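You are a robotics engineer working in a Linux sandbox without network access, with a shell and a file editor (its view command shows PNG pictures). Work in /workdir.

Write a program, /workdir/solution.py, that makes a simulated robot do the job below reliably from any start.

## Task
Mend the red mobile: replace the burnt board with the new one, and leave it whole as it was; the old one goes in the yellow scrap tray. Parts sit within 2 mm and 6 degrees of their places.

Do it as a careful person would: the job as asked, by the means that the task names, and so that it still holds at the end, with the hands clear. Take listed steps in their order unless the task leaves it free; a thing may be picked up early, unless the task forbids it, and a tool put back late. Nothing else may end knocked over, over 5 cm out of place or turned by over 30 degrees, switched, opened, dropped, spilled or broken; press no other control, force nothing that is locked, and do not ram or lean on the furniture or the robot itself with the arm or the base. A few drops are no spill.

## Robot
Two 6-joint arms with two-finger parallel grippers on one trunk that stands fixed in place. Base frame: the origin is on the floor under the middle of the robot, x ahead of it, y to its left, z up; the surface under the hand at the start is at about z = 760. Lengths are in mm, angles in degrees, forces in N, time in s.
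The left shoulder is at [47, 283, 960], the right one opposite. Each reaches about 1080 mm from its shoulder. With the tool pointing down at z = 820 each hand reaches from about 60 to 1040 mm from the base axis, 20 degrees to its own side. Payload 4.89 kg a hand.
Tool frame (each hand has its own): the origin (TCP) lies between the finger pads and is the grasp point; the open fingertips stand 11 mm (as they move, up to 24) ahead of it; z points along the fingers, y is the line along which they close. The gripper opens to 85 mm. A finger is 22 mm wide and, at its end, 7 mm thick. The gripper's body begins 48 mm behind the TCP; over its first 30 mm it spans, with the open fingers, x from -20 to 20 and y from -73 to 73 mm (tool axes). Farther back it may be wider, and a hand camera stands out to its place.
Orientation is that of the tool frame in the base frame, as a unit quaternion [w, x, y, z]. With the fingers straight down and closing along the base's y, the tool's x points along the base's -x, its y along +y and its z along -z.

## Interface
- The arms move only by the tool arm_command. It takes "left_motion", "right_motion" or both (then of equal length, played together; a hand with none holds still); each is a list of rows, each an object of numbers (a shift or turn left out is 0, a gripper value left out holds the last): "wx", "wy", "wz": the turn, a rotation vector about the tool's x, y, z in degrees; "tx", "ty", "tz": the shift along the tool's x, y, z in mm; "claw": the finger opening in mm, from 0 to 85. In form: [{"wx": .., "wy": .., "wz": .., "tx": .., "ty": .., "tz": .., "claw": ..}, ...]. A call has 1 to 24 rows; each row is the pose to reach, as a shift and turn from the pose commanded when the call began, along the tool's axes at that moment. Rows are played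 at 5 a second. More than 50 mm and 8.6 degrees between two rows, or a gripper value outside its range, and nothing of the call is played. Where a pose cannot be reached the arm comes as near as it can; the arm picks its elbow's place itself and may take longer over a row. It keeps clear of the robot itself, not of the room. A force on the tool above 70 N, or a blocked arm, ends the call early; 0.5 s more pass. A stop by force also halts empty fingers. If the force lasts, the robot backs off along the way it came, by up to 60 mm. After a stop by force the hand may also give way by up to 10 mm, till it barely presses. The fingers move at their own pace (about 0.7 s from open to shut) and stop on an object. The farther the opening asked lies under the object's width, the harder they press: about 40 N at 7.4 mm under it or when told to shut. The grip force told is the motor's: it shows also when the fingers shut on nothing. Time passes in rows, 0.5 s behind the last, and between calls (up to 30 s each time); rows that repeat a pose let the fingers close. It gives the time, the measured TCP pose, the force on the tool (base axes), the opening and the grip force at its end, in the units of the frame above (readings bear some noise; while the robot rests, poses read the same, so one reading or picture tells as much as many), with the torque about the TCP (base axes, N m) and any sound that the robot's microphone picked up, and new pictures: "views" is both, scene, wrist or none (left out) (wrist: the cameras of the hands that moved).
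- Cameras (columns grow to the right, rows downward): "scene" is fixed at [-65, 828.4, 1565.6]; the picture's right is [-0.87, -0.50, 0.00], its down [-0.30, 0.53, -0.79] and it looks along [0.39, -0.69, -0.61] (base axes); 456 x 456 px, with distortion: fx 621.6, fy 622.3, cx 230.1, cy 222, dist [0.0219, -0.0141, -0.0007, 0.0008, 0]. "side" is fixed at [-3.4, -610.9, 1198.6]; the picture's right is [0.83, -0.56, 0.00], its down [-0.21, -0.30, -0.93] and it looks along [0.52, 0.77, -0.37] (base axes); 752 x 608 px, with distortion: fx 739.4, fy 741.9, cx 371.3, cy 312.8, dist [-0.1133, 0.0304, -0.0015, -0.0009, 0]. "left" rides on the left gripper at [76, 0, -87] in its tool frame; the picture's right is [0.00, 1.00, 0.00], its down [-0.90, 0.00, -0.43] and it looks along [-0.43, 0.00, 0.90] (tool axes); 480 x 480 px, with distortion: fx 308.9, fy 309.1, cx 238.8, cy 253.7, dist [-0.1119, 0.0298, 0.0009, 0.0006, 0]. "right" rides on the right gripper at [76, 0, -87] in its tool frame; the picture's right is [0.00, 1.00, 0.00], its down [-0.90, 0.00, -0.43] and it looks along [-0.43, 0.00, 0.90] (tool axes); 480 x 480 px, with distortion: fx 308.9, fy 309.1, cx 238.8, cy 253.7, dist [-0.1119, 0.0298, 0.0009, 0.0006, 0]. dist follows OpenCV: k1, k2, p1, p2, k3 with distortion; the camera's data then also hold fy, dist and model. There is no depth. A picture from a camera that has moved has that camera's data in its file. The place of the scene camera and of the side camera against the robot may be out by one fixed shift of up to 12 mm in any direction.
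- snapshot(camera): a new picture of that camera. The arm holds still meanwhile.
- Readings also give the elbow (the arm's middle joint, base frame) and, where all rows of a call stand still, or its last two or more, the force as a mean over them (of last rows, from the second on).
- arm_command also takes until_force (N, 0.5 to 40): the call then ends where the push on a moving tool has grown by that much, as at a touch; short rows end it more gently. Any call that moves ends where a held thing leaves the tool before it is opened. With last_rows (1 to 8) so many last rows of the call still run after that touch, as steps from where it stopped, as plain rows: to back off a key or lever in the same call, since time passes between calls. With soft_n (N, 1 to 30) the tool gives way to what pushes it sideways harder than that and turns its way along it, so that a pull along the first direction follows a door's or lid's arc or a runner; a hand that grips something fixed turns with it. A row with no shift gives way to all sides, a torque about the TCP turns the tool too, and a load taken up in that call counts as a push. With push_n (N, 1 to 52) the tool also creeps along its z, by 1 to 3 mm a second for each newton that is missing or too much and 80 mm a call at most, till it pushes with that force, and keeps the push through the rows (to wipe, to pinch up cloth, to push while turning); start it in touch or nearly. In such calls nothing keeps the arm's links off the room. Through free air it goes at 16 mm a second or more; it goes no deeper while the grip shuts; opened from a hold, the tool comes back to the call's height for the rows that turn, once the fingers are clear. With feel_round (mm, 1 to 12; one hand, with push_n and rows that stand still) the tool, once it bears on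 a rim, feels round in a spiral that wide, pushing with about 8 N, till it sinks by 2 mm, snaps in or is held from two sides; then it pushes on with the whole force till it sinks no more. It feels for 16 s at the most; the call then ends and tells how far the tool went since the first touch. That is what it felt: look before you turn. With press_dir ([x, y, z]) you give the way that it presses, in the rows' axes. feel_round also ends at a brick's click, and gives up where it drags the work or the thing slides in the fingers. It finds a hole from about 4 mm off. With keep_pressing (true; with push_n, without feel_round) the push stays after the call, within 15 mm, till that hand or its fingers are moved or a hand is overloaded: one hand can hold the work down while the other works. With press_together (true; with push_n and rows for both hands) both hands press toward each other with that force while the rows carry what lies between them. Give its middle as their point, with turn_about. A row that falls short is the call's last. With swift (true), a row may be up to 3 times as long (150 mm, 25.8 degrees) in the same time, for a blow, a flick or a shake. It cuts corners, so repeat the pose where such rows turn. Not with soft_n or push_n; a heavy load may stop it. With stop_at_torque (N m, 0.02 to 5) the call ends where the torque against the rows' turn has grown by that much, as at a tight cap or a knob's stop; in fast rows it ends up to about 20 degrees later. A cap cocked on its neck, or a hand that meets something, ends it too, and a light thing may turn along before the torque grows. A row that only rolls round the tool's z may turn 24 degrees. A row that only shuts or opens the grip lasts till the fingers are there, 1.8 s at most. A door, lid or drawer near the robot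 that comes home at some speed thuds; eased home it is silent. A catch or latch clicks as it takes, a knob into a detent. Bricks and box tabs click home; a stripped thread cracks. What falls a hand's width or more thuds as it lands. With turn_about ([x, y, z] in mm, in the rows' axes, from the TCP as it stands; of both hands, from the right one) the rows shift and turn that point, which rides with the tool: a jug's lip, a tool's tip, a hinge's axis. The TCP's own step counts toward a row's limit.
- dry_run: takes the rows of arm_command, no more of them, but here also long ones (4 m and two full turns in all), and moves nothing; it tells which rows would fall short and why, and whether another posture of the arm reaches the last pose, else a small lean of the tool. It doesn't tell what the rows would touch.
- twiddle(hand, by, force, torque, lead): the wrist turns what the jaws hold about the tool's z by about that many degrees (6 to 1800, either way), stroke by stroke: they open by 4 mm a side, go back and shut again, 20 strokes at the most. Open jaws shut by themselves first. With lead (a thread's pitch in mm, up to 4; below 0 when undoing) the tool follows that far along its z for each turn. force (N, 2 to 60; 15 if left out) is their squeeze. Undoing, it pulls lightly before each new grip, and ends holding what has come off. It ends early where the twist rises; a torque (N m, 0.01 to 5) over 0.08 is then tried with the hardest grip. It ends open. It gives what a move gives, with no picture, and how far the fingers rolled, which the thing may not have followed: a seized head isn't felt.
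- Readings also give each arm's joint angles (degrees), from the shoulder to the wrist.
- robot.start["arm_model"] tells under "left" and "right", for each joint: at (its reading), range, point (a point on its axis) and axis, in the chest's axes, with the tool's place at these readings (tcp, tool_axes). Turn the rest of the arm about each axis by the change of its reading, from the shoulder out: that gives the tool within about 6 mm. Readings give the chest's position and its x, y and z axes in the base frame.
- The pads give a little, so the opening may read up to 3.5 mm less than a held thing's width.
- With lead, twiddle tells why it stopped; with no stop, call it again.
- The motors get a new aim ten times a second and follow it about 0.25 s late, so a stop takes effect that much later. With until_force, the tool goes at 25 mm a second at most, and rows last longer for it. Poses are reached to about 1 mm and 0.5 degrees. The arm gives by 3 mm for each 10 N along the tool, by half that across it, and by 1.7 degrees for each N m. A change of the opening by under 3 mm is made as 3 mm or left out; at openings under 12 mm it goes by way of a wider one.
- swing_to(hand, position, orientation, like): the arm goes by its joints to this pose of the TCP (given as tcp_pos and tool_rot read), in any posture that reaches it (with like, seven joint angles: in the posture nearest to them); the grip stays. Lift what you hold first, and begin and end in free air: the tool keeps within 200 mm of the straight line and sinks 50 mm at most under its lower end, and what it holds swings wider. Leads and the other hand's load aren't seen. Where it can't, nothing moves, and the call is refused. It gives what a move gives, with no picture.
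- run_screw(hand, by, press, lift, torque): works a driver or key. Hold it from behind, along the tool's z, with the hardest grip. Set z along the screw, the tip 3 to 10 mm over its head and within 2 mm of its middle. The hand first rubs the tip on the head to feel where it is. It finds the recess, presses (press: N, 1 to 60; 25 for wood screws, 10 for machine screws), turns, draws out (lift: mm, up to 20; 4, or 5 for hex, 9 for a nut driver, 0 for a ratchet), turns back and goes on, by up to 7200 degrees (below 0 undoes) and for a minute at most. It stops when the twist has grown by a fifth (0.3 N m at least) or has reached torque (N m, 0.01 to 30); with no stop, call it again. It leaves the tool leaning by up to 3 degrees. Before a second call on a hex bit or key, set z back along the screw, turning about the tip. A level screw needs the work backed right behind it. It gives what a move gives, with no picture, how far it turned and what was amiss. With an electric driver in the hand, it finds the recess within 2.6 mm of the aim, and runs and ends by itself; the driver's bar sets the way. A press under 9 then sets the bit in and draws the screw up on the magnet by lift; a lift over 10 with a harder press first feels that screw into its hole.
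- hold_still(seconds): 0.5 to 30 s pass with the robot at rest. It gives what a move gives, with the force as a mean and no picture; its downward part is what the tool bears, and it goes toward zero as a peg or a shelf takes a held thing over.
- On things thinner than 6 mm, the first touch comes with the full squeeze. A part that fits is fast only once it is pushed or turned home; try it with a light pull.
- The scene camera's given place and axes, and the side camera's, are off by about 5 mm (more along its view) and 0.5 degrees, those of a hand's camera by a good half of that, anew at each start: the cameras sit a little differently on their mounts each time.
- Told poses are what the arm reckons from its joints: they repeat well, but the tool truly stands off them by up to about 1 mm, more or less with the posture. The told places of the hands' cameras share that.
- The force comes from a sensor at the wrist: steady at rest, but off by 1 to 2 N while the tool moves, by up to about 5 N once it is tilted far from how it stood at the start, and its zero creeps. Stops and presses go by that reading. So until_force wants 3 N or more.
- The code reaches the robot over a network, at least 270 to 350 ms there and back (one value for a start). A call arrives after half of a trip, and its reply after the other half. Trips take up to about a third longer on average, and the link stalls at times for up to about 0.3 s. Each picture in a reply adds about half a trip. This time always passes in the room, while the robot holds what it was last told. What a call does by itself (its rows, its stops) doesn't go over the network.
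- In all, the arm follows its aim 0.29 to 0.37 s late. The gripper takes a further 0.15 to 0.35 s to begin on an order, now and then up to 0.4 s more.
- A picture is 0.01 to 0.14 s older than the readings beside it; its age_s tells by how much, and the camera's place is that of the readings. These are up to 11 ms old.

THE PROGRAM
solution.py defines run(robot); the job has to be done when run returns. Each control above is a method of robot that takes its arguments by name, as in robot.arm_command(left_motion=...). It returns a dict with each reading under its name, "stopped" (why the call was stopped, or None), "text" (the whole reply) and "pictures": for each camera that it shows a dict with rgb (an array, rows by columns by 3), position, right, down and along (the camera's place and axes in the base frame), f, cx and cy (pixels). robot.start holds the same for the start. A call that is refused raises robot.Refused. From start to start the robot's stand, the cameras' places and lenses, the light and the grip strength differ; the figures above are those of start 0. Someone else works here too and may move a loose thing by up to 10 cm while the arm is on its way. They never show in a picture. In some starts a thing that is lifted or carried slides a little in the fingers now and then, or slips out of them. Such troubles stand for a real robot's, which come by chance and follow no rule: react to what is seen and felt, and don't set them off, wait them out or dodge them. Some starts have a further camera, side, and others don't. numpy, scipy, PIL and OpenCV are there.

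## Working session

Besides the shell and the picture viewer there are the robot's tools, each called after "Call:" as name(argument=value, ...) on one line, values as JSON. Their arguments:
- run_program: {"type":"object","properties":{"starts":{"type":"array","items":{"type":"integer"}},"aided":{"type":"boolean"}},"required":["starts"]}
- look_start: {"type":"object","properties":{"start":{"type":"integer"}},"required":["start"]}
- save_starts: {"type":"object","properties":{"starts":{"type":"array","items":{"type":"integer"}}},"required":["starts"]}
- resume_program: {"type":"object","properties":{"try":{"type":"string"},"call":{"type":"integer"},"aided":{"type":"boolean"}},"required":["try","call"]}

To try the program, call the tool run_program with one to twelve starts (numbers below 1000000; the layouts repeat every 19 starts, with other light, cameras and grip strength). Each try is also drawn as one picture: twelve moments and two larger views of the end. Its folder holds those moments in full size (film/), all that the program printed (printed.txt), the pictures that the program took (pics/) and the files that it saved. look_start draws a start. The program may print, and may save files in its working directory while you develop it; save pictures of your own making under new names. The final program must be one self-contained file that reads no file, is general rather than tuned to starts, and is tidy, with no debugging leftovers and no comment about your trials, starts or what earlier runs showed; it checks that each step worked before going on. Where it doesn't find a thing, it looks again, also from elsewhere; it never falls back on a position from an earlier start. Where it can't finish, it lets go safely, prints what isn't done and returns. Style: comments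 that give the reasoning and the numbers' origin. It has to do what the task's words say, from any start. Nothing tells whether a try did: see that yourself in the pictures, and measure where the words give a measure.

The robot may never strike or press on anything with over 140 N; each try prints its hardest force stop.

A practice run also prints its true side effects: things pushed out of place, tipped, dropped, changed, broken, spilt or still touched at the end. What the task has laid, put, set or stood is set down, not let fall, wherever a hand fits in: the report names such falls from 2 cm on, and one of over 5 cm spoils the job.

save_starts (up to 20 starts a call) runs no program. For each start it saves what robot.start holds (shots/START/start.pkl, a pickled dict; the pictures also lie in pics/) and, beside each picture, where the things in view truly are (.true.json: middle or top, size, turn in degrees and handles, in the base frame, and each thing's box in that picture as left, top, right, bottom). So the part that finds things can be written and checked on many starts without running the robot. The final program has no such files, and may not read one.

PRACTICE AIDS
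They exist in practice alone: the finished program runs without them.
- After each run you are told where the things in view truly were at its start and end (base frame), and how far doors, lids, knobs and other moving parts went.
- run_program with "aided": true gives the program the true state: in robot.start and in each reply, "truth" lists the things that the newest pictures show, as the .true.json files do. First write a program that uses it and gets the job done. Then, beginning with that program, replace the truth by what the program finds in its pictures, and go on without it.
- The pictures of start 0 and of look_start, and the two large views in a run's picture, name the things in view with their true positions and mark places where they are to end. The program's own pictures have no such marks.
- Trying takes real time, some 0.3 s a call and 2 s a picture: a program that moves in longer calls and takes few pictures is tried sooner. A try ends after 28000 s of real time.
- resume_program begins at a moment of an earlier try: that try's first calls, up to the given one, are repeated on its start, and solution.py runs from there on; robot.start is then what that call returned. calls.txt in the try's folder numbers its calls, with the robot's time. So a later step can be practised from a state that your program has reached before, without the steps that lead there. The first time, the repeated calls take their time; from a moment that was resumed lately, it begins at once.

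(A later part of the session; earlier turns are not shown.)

View /workdir/m_scene.png

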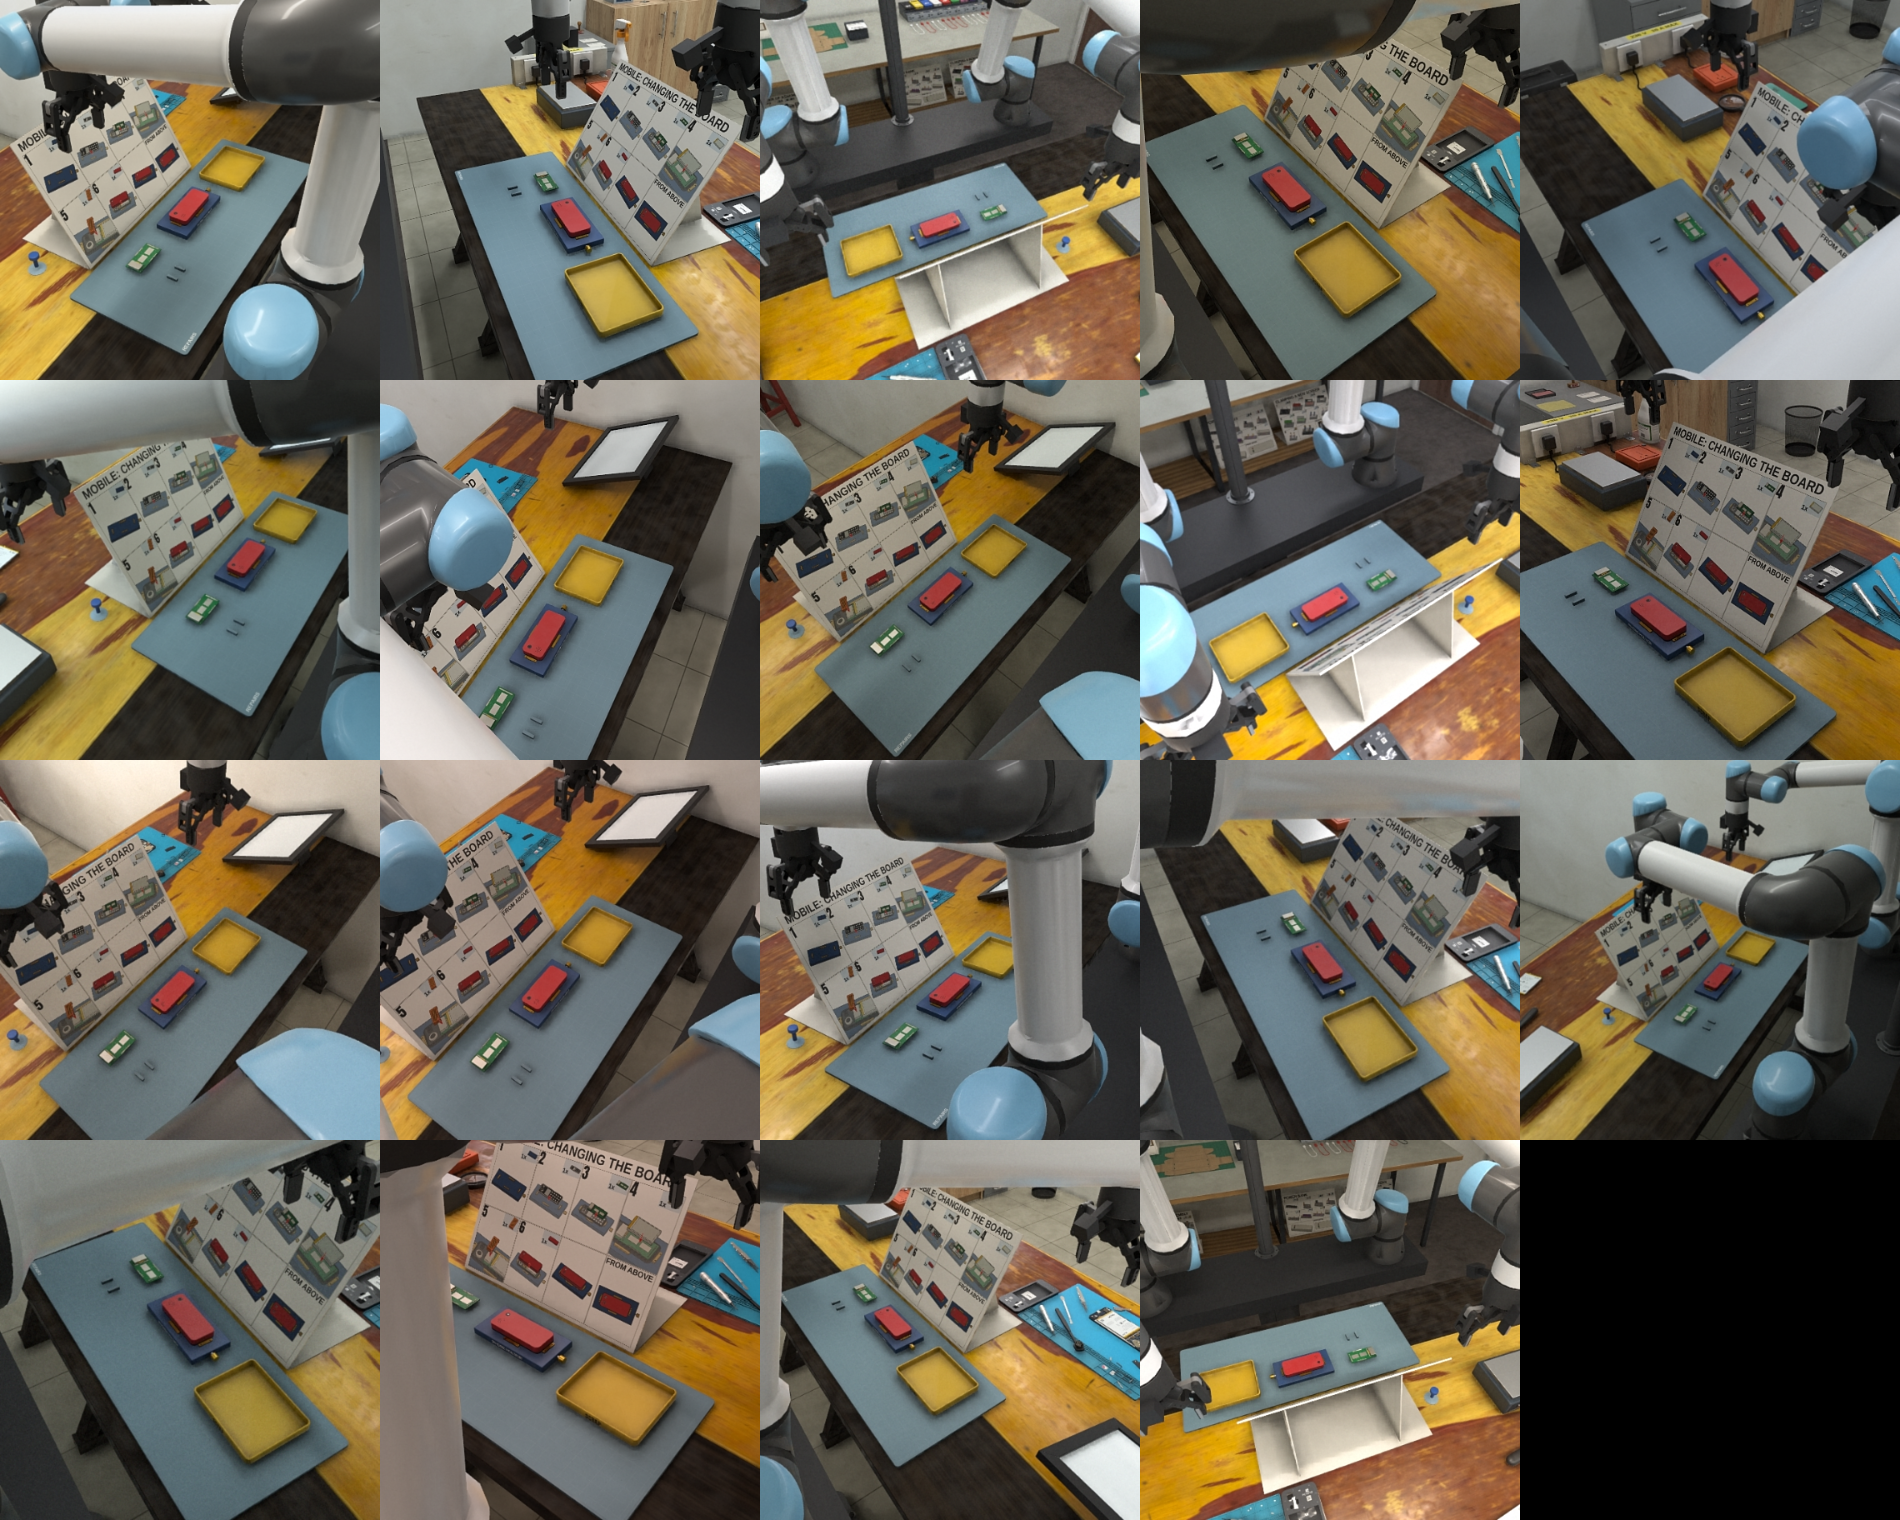

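View /workdir/z.png

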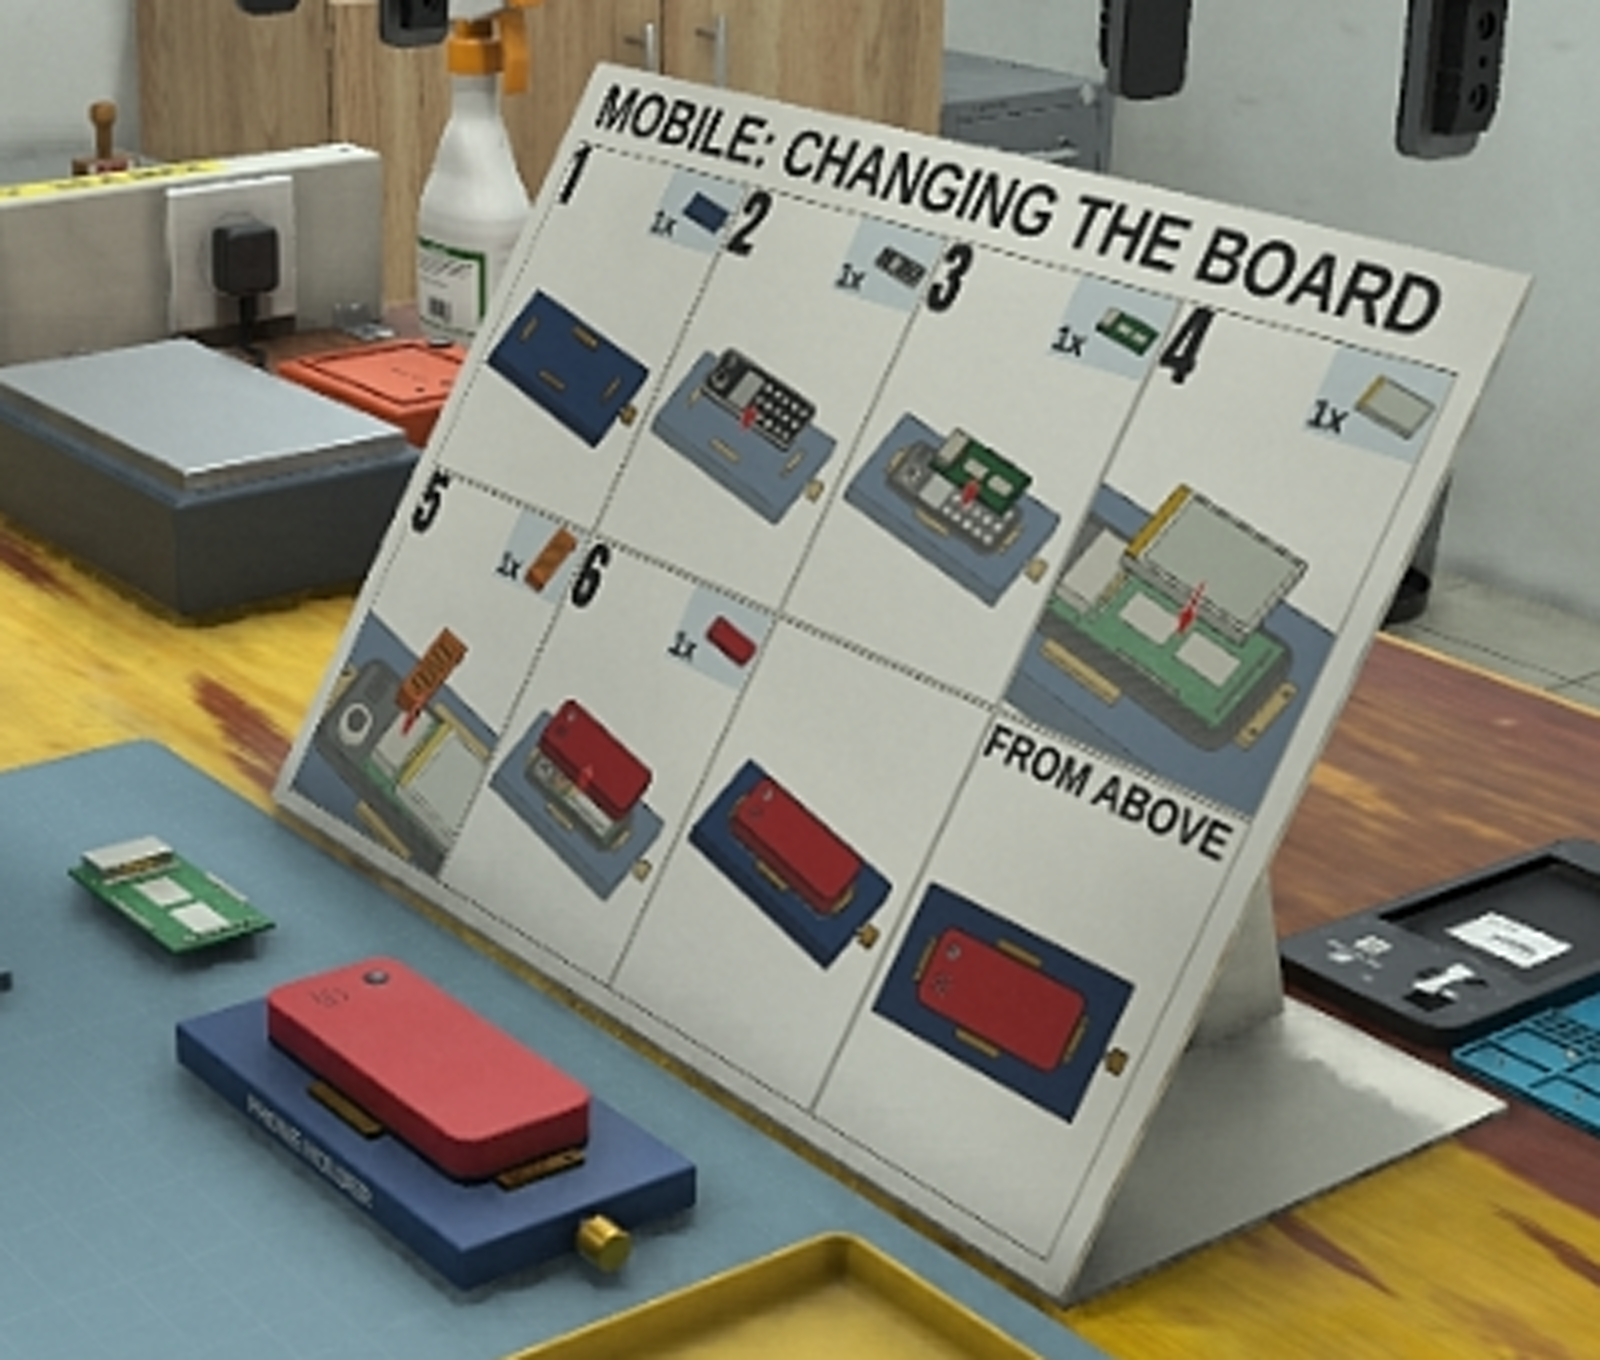

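```bash
mkdir -p /workdir/dev && cd /workdir/dev && cat > lib0.py <<'EOF'
import numpy as np, cv2, json, pickle, math
from scipy.spatial.transform import Rotation as Rot

def quat_R(q):
    return Rot.from_quat([q[1], q[2], q[3], q[0]]).as_matrix()
def R_quat(R):
    x,y,z,w = Rot.from_matrix(R).as_quat()
    return [float(w),float(x),float(y),float(z)]
DOWN = np.diag([-1.0, 1.0, -1.0])
def Rz(a): return Rot.from_euler('z', a, degrees=True).as_matrix()
def Ry(a): return Rot.from_euler('y', a, degrees=True).as_matrix()
def Rx(a): return Rot.from_euler('x', a, degrees=True).as_matrix()
def tool(yaw=0, pitch=0, roll=0):
    # pitch>0: camera looks more forward ; about the tool's y
    return Rz(yaw) @ DOWN @ Ry(-pitch) @ Rx(roll)

class Bot:
    def __init__(s, robot):
        s.r = robot; s.last = robot.start; s.n = 0; s.shots=[]
    def pos(s, h): return np.array(s.last[h+'_tcp_pos'], float)
    def rot(s, h): return quat_R(s.last[h+'_tool_rot'])
    def force(s, h): return np.array(s.last[h+'_force'], float)
    def say(s, h, tag=''):
        L=s.last
        R=s.rot(h)
        print(tag, 't=%.1f'%L['time_s'], h, L[h+'_tcp_pos'], 'rv', np.round(Rot.from_matrix(R@DOWN.T).as_euler('xyz',degrees=True),1), 'F', L[h+'_force'], 'T', L[h+'_ft_torque'], 'op', L[h+'_opening'], 'g', L[h+'_gripper_force'], 'stop', L.get('stopped'), {k:v for k,v in L.items() if not k.startswith(('left_','right_','chest')) and k not in ('pictures','text','truth','time_s','stopped','arm_model')})
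    def cmd(s, h, rows, **kw):
        s.last = s.r.arm_command(**{h+'_motion': rows}, **kw)
        return s.last
    def rows(s, h, p, R=None, step=40, astep=8, claw=None, hold=0):
        p0, R0 = s.pos(h), s.rot(h)
        if R is None: R = R0
        d = R0.T @ (np.array(p, float) - p0)
        w = Rot.from_matrix(R0.T @ R).as_rotvec(degrees=True)
        n = max(1, int(math.ceil(max(np.linalg.norm(d)/step, np.linalg.norm(w)/astep))))
        out=[]
        for i in list(range(1, n+1))+[n]*hold:
            f=i/n
            r=dict(zip(('tx','ty','tz','wx','wy','wz'), [float(v) for v in np.r_[d*f, w*f]]))
            if claw is not None: r['claw']=float(claw)
            out.append(r)
        return out
    def go(s, h, p, R=None, step=40, astep=8, claw=None, hold=0, **kw):
        if R is None: R = s.rot(h)
        while True:
            rows = s.rows(h, p, R, step, astep, claw, hold)
            if len(rows) <= 24:
                s.cmd(h, rows, **kw); break
            s.cmd(h, rows[:min(24,len(rows)-hold-1)], **{k:v for k,v in kw.items() if k!='views'})
            if s.last['stopped']: break
        if s.last['stopped']: print('   stopped:', s.last['stopped'])
        return s.last
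    def grip(s, h, w, n=1, **kw):
        return s.cmd(h, [{'claw': float(w)}]*n, **kw)
    def snap(s, cam, tag=None):
        r = s.r.snapshot(camera=cam)
        pic = r['pictures'][cam]
        if tag:
            cv2.imwrite(tag+'.png', pic['rgb'][:,:,::-1])
            pickle.dump(dict(pic=pic, truth=r.get('truth'), last={k:v for k,v in s.last.items() if k not in('pictures',)}), open(tag+'.pkl','wb'))
        s.truth = r.get('truth')
        return pic
    def cam_at(s, h, target, dist, yaw=0, pitch=0, roll=0):
        R = tool(yaw,pitch,roll)
        along = R @ np.array([-0.4305,0,0.9026])
        c = np.array(target,float) - along*dist
        return c - R @ np.array([76,0,-87.]), R
def T(truth, name):
    L = truth['things'] if isinstance(truth, dict) else truth
    for t in L:
        if t['name']==name: return t
def show(truth, names=None):
    L = truth['things'] if isinstance(truth, dict) else truth
    for t in L:
        if 'centre' in t and t['centre'][0]>570 : continue
        print('     ', {k:v for k,v in t.items() if k!='box'})
EOF
cat > e1.py <<'EOF'
def run(robot):
    b = Bot(robot)
    print(type(robot.start['truth']))
    ph = np.array(T(robot.start['truth'],'battery cover')['centre'])
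    x0,y0 = ph[:2]
    h='left'
    b.go('right', [x0+20,y0-420,1100])
    b.go(h, [x0, y0+200, 1080]); b.say(h)
    # leaflet close-ups
    def face(z): return x0+93.5+(z-760)*np.tan(np.radians(28))
    for i,(dy,z) in enumerate([(195,940),(90,940),(-10,940),(-115,940),(-115,830),(-10,830),(90,830),(195,830)]):
        p,R=b.cam_at(h,[face(z),y0+dy,z],175,0,15)
        print(p)
        b.go(h,p,R,hold=1); b.say(h)
        b.snap(h,'leaf%d'%i)
    b.go(h,[x0-20,y0+175,900],tool()); 
    for nm,t in [('nb',[x0+10,y0+175,777]),('rails',[x0-90,y0+190,770]),('ph',[x0,y0,795])]:
        p,R=b.cam_at(h,t,160,0,0)
        b.go(h,p,R,hold=1); b.say(h)
        b.snap(h,nm); show(b.truth)
EOF
cat lib0.py e1.py > ../solution.py
```

```text
(no output)
```

Call:
run_program(starts=[0], aided=true)

```text
start 0: the program ran to its end; ended at 33 s after 25 calls; force stops 0; side effects: none; picture: runs/002_start0/film.png
truly, at the start (base frame, mm): new board middle [415.0, 215.0, 777.0], turned -90.0 degrees; keypad shell middle [405.0, 40.0, 787.0], turned -90.0 degrees; battery cover middle [405.0, 40.0, 792.0], turned -90.0 degrees; yellow scrap tray top [395.0, -165.0, 770.0], turned -90.0 degrees; leaflet middle [595.0, 80.0, 893.0], turned -90.0 degrees; suction cup middle [600.0, 340.0, 781.0], turned 90.0 degrees; scrap tray middle [395.0, -165.0, 775.0], turned -90.0 degrees; phone holder middle [405.0, 33.0, 775.0], turned -90.0 degrees; precision screwdriver middle [736.0, -177.0, 770.0], turned 61.0 degrees; screwdriver swivel cap middle [766.0, -125.0, 770.0], turned to -0.0 degrees (shut 0.0, open 360.0); cleaning brush middle [762.0, -217.0, 772.0], turned 63.0 degrees; job board middle [355.0, 40.0, 766.0], turned -90.0 degrees; inner frame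 middle [785.0, -58.0, 766.0], turned -1.0 degrees; back cover middle [789.0, -55.0, 761.0], turned 1.0 degrees; pry tool middle [824.0, -160.0, 763.0], turned 54.0 degrees; sim card middle [730.0, -355.0, 762.0], turned 92.0 degrees
truly, at the end (base frame, mm): new board middle [415.0, 215.0, 777.0], turned -90.0 degrees; keypad shell middle [405.0, 40.0, 787.0], turned -90.0 degrees; battery cover middle [405.0, 40.0, 792.0], turned -90.0 degrees; yellow scrap tray top [395.0, -165.0, 770.0], turned -90.0 degrees; phone holder middle [405.0, 33.0, 775.0], turned -90.0 degrees; job board middle [355.0, 40.0, 766.0], turned -90.0 degrees; leaflet middle [595.0, 80.0, 893.0], turned -90.0 degrees; scrap tray middle [395.0, -165.0, 775.0], turned -90.0 degrees; suction cup middle [600.0, 340.0, 781.0], turned 90.0 degrees; picture frame middle [503.0, -626.0, 818.0], turned 90.0 degrees; inner frame middle [785.0, -58.0, 766.0], turned -1.0 degrees; picture frame strut middle [425.0, -626.0, 798.0], turned to 0.0 degrees (shut -88.0, open 0.0); precision screwdriver middle [736.0, -177.0, 770.0], turned 61.0 degrees; screwdriver swivel cap middle [766.0, -125.0, 770.0], turned to -0.0 degrees (shut 0.0, open 360.0); back cover middle [789.0, -55.0, 761.0], turned 1.0 degrees; cleaning brush middle [762.0, -217.0, 772.0], turned 63.0 degrees
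truly, parts that move: screwdriver swivel cap turns from 0 (shut) to 360 (open) degrees: -0 at the start, -0 to -0 on the way, -0 at the end; picture frame strut turns from -88 (shut) to 0 (open) degrees: 0 at the start, 0 to 0 on the way, 0 at the end
 allow a turn about the tool's z of": [180.0, -160.0]}
      {'name': 'new board', 'centre': [415.0, 215.0, 777.0], 'size': [78.0, 38.0, 8.0], 'yaw': -90.0, 'tilt': 0, 'foot_top_z': [773.0, 780.0]}
      {'name': 'keypad shell', 'centre': [405.0, 40.0, 787.0], 'size': [112.0, 47.0, 9.0], 'yaw': -90.0, 'tilt': 0, 'foot_top_z': [782.0, 791.0]}
      {'name': 'battery cover', 'centre': [405.0, 40.0, 792.0], 'size': [112.0, 47.0, 11.0], 'yaw': -90.0, 'tilt': 0, 'foot_top_z': [786.0, 798.0]}
      {'name': 'yellow scrap tray', 'top': [395.0, -165.0, 770.0], 'size': [140.0, 110.0], 'yaw': -90.0}
      {'name': 'job board', 'centre': [355.0, 40.0, 766.0], 'size': [660.0, 270.0, 13.0], 'yaw': -90.0, 'tilt': 0, 'foot_top_z': [760.0, 773.0]}
      {'name': 'phone holder', 'centre': [405.0, 33.0, 775.0], 'size': [175.0, 80.0, 19.0], 'yaw': -90.0, 'tilt': 0, 'foot_top_z': [766.0, 785.0]}
      {'name': 'picture frame', 'centre': [503.0, -626.0, 818.0], 'size': [343.0, 255.0, 14.0], 'yaw': 90.0, 'tilt': 24, 'foot_top_z': [760.0, 876.0]}
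      {'name': 'scrap tray', 'centre': [395.0, -165.0, 775.0], 'size': [150.0, 120.0, 18.0], 'yaw': -90.0, 'tilt': 0, 'foot_top_z': [766.0, 784.0]}
 t=32.2 left [412.5, 40.6, 853.3] rv [0. 0. 0.] F [0.7, 0.9, 1.4] T [-0.13, 0.11, 0.0] op 85.2 g 0.0 stop None {"left joints allow a turn about the tool's z of": [200.0, -140.0]}
      {'name': 'new board', 'centre': [415.0, 215.0, 777.0], 'size': [78.0, 38.0, 8.0], 'yaw': -90.0, 'tilt': 0, 'foot_top_z': [773.0, 780.0]}
      {'name': 'keypad shell', 'centre': [405.0, 40.0, 787.0], 'size': [112.0, 47.0, 9.0], 'yaw': -90.0, 'tilt': 0, 'foot_top_z': [782.0, 791.0]}
      {'name': 'battery cover', 'centre': [405.0, 40.0, 792.0], 'size': [112.0, 47.0, 11.0], 'yaw': -90.0, 'tilt': 0, 'foot_top_z': [786.0, 798.0]}
      {'name': 'yellow scrap tray', 'top': [395.0, -165.0, 770.0], 'size': [140.0, 110.0], 'yaw': -90.0}
      {'name': 'phone holder', 'centre': [405.0, 33.0, 775.0], 'size': [175.0, 80.0, 19.0], 'yaw': -90.0, 'tilt': 0, 'foot_top_z': [766.0, 785.0]}
      {'name': 'job board', 'centre': [355.0, 40.0, 766.0], 'size': [660.0, 270.0, 13.0], 'yaw': -90.0, 'tilt': 0, 'foot_top_z': [760.0, 773.0]}
      {'name': 'scrap tray', 'centre': [395.0, -165.0, 775.0], 'size': [150.0, 120.0, 18.0], 'yaw': -90.0, 'tilt': 0, 'foot_top_z': [766.0, 784.0]}
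      {'name': 'picture frame', 'centre': [503.0, -626.0, 818.0], 'size': [343.0, 255.0, 14.0], 'yaw': 90.0, 'tilt': 24, 'foot_top_z': [760.0, 876.0]}
```

```bash
cd /workdir; ls -R runs/002_start0 | head -80; cat runs/002_start0/printed.txt | cut -c1-260| head -50; cat runs/002_start0/calls.txt | head -30 | cut -c1-200
```

```text
runs/002_start0:
calls.txt
film
film.png
leaf0.pkl
leaf0.png
leaf1.pkl
leaf1.png
leaf2.pkl
leaf2.png
leaf3.pkl
leaf3.png
leaf4.pkl
leaf4.png
leaf5.pkl
leaf5.png
leaf6.pkl
leaf6.png
leaf7.pkl
leaf7.png
nb.pkl
nb.png
ph.pkl
ph.png
pics
printed.txt
rails.pkl
rails.png
solution.py

runs/002_start0/film:
00_0s.png
01_6s.png
02_6s.png
03_11s.png
04_11s.png
05_18s.png
06_18s.png
07_23s.png
08_23s.png
09_29s.png
10_29s.png
11_33s.png

runs/002_start0/pics:
000_left.json
000_left.png
000_right.json
000_right.png
000_scene.json
000_scene.png
000_side.json
000_side.png
005_left.json
005_left.png
007_left.json
007_left.png
009_left.json
009_left.png
012_left.json
012_left.png
014_left.json
014_left.png
017_left.json
017_left.png
019_left.json
019_left.png
021_left.json
021_left.png
025_left.json
025_left.png
028_left.json
028_left.png
030_left.json
030_left.png
<class 'list'>
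 t=3.9 left [405.2, 239.9, 1079.6] rv [-0.  -0.2  0.1] F [0.9, 0.9, 0.6] T [-0.12, 0.15, 0.0] op 85.2 g 0.0 stop None {"left joints allow a turn about the tool's z of": [180.0, -160.0]}
[ 576.48311821  235.         1008.70873462]
 t=6.1 left [575.4, 235.4, 1007.8] rv [ -0.1 -14.7   0.1] F [-0.4, 0.8, 1.4] T [-0.09, -0.01, 0.01] op 85.2 g 0.0 stop None {"left joints allow a turn about the tool's z of": [180.0, -170.0]}
[ 576.48311821  130.         1008.70873462]
 t=8.5 left [576.6, 129.8, 1009.3] rv [ -0.  -14.8   0.1] F [0.3, 1.6, 0.5] T [-0.21, 0.06, -0.02] op 85.2 g 0.0 stop None {"left joints allow a turn about the tool's z of": [190.0, -150.0]}
[ 576.48311821   30.         1008.70873462]
 t=10.9 left [576.0, 29.5, 1008.5] rv [  0.2 -15.2  -0.5] F [0.4, 0.8, 1.0] T [-0.12, 0.09, 0.01] op 85.2 g 0.0 stop None {"left joints allow a turn about the tool's z of": [200.0, -140.0]}
[ 576.48311821  -75.         1008.70873462]
 t=13.2 left [576.7, -75.3, 1008.9] rv [  0.2 -15.2   0.1] F [0.6, 0.9, 0.8] T [-0.11, 0.1, -0.01] op 85.2 g 0.0 stop None {"left joints allow a turn about the tool's z of": [210.0, -140.0]}
[517.99508073 -75.         898.70873462]
 t=15.8 left [518.3, -75.1, 899.1] rv [ -0.1 -14.8   0.1] F [0.7, 0.8, 1.3] T [-0.08, 0.13, 0.02] op 85.2 g 0.1 stop None {"left joints allow a turn about the tool's z of": [210.0, -130.0]}
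[517.99508073  30.         898.70873462]
 t=18.2 left [517.7, 30.2, 898.1] rv [ -0.1 -15.4   0. ] F [0.4, 0.3, 0.7] T [-0.03, 0.07, 0.02] op 85.2 g 0.0 stop None {"left joints allow a turn about the tool's z of": [200.0, -140.0]}
[517.99508073 130.         898.70873462]
 t=20.6 left [518.4, 130.0, 898.7] rv [  0.  -14.8  -0.1] F [-0.2, 0.2, 0.2] T [-0.02, -0.02, 0.02] op 85.2 g 0.1 stop None {"left joints allow a turn about the tool's z of": [190.0, -150.0]}
[517.99508073 235.         898.70873462]
 t=22.9 left [517.9, 234.9, 898.0] rv [  0.  -14.8  -0.1] F [0.4, 0.3, 1.7] T [-0.03, 0.1, 0.03] op 85.2 g 0.0 stop None {"left joints allow a turn about the tool's z of": [180.0, -160.0]}
 t=26.9 left [422.2, 214.6, 834.4] rv [-0.2  0.3 -0. ] F [0.6, 0.4, 0.7] T [-0.06, 0.08, 0.01] op 85.2 g 0.0 stop None {"left joints allow a turn about the tool's z of": [180.0, -160.0]}
      {'name': 'new board', 'centre': [415.0, 215.0, 777.0], 'size': [78.0, 38.0, 8.0], 'yaw': -90.0, 'tilt': 0, 'foot_top_z': [773.0, 780.0]}
      {'name': 'keypad shell', 'centre': [405.0, 40.0, 787.0], 'size': [112.0, 47.0, 9.0], 'yaw': -90.0, 'tilt': 0, 'foot_top_z': [782.0, 791.0]}
      {'name': 'battery cover', 'centre': [405.0, 40.0, 792.0], 'size': [112.0, 47.0, 11.0], 'yaw': -90.0, 'tilt': 0, 'foot_top_z': [786.0, 798.0]}
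      {'name': 'yellow scrap tray', 'top': [395.0, -165.0, 770.0], 'size': [140.0, 110.0], 'yaw': -90.0}
      {'name': 'phone holder', 'centre': [405.0, 33.0, 775.0], 'size': [175.0, 80.0, 19.0], 'yaw': -90.0, 'tilt': 0, 'foot_top_z': [766.0, 785.0]}
      {'name': 'job board', 'centre': [355.0, 40.0, 766.0], 'size': [660.0, 270.0, 13.0], 'yaw': -90.0, 'tilt': 0, 'foot_top_z': [760.0, 773.0]}
      {'name': 'picture frame', 'centre': [503.0, -626.0, 818.0], 'size': [343.0, 255.0, 14.0], 'yaw': 90.0, 'tilt': 24, 'foot_top_z': [760.0, 876.0]}
      {'name': 'scrap tray', 'centre': [395.0, -165.0, 775.0], 'size': [150.0, 120.0, 18.0], 'yaw': -90.0, 'tilt': 0, 'foot_top_z': [766.0, 784.0]}
 t=29.2 left [322.2, 229.6, 827.1] rv [0.1 0.1 0. ] F [0.6, 1.0, 0.6] T [-0.12, 0.1, 0.02] op 85.2 g 0.1 stop None {"left joints allow a turn about the tool's z of": [180.0, -160.0]}
      {'name': 'new board', 'centre': [415.0, 215.0, 777.0], 'size': [78.0, 38.0, 8.0], 'yaw': -90.0, 'tilt': 0, 'foot_top_z': [773.0, 780.0]}
      {'name': 'keypad shell', 'centre': [405.0, 40.0, 787.0], 'size': [112.0, 47.0, 9.0], 'yaw': -90.0, 'tilt': 0, 'foot_top_z': [782.0, 791.0]}
      {'name': 'battery cover', 'centre': [405.0, 40.0, 792.0], 'size': [112.0, 47.0, 11.0], 'yaw': -90.0, 'tilt': 0, 'foot_top_z': [786.0, 798.0]}
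      {'name': 'yellow scrap tray', 'top': [395.0, -165.0, 770.0], 'size': [140.0, 110.0], 'yaw': -90.0}
      {'name': 'job board', 'centre': [355.0, 40.0, 766.0], 'size': [660.0, 270.0, 13.0], 'yaw': -90.0, 'tilt': 0, 'foot_top_z': [760.0, 773.0]}
      {'name': 'phone holder', 'centre': [405.0, 33.0, 775.0], 'size': [175.0, 80.0, 19.0], 'yaw': -90.0, 'tilt': 0, 'foot_top_z': [766.0, 785.0]}
      {'name': 'picture frame', 'centre': [503.0, -626.0, 818.0], 'size': [343.0, 255.0, 14.0], 'yaw': 90.0, 'tilt': 24, 'foot_top_z': [760.0, 876.0]}
      {'name': 'scrap tray', 'centre': [395.0, -165.0, 775.0], 'size': [150.0, 120.0, 18.0], 'yaw': -90.0, 'tilt': 0, 'foot_top_z': [766.0, 784.0]}
 t=32.2 left [412.5, 40.6, 853.3] rv [0. 0. 0.] F [0.7, 0.9, 1.4] T [-0.13, 0.11, 0.0] op 85.2 g 0.0 stop None {"left joints allow a turn about the tool's z of": [200.0, -140.0]}
      {'name': 'new board', 'centre': [415.0, 215.0, 777.0], 'size': [78.0, 38.0, 8.0], 'yaw': -90.0, 'tilt': 0, 'foot_top_z': [773.0, 780.0]}
      {'name': 'keypad shell', 'centre': [405.0, 40.0, 787.0], 'size': [112.0, 47.0, 9.0], 'yaw': -90.0, 'tilt': 0, 'foot_top_z': [782.0, 791.0]}
      {'name': 'battery cover', 'centre': [405.0, 40.0, 792.0], 'size': [112.0, 47.0, 11.0], 'yaw': -90.0, 'tilt': 0, 'foot_top_z': [786.0, 798.0]}
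      {'name': 'yellow scrap tray', 'top': [395.0, -165.0, 770.0], 'size': [140.0, 110.0], 'yaw': -90.0}
      {'name': 'phone holder', 'centre': [405.0, 33.0, 775.0], 'size': [175.0, 80.0, 19.0], 'yaw': -90.0, 'tilt': 0, 'foot_top_z': [766.0, 785.0]}
      {'name': 'job board', 'centre': [355.0, 40.0, 766.0], 'size': [660.0, 270.0, 13.0], 'yaw': -90.0, 'tilt': 0, 'foot_top_z': [760.0, 773.0]}
      {'name': 'scrap tray', 'centre': [395.0, -165.0, 775.0], 'size': [150.0, 120.0, 18.0], 'yaw': -90.0, 'tilt': 0, 'foot_top_z': [766.0, 784.0]}
      {'name': 'picture frame', 'centre': [503.0, -626.0, 818.0], 'size': [343.0, 255.0, 14.0], 'yaw': 90.0, 'tilt': 24, 'foot_top_z': [760.0, 876.0]}
1 2.3 s arm_command
2 3.9 s arm_command
3 6.1 s arm_command
4 6.5 s snapshot
5 8.5 s arm_command
6 8.9 s snapshot
7 10.9 s arm_command
8 11.2 s snapshot
9 13.2 s arm_command
10 13.6 s snapshot
11 15.8 s arm_command
12 16.2 s snapshot
13 18.2 s arm_command
14 18.6 s snapshot
15 20.6 s arm_command
16 20.9 s snapshot
17 22.9 s arm_command
18 23.3 s snapshot
19 25.3 s arm_command
20 26.9 s arm_command
21 27.2 s snapshot
22 29.2 s arm_command
23 29.6 s snapshot
24 32.2 s arm_command
25 32.5 s snapshot
```

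```bash
cd /workdir; cat > dev/mont.py <<'EOF'
import sys,cv2,numpy as np
# mont.py out cols scale [rot] files...
out=sys.argv[1]; cols=int(sys.argv[2]); sc=float(sys.argv[3]); fs=sys.argv[4:]
rot=False; crop=None
if fs[0]=='rot': rot=True; fs=fs[1:]
if fs[0].startswith('crop='):
    crop=[int(v) for v in fs[0][5:].split(',')]; fs=fs[1:]
ims=[]
for f in fs:
    im=cv2.imread(f)
    if crop: im=im[crop[1]:crop[3],crop[0]:crop[2]]
    if rot: im=im[::-1,::-1]
    im=cv2.resize(im,None,fx=sc,fy=sc,interpolation=cv2.INTER_CUBIC if sc>=1 else cv2.INTER_AREA)
    cv2.putText(im,'/'.join(f.split('/')[-2:]),(4,14),0,0.45,(0,255,255),1)
    ims.append(im)
H=max(i.shape[0] for i in ims); W=max(i.shape[1] for i in ims)
ims=[cv2.copyMakeBorder(i,0,H-i.shape[0],0,W-i.shape[1],0) for i in ims]
while len(ims)%cols: ims.append(ims[0]*0)
cv2.imwrite(out,np.vstack([np.hstack(ims[r:r+cols]) for r in range(0,len(ims),cols)]))
EOF
R=runs/002_start0; python3 dev/mont.py z.png 2 1.9 rot crop=0,0,480,400 $R/leaf1.png $R/leaf2.png $R/leaf3.png $R/leaf7.png;  python3 dev/mont.py z2.png 2 1.9 rot $R/nb.png $R/rails.png $R/ph.png $R/leaf6.png
```

```text
(no output)
```

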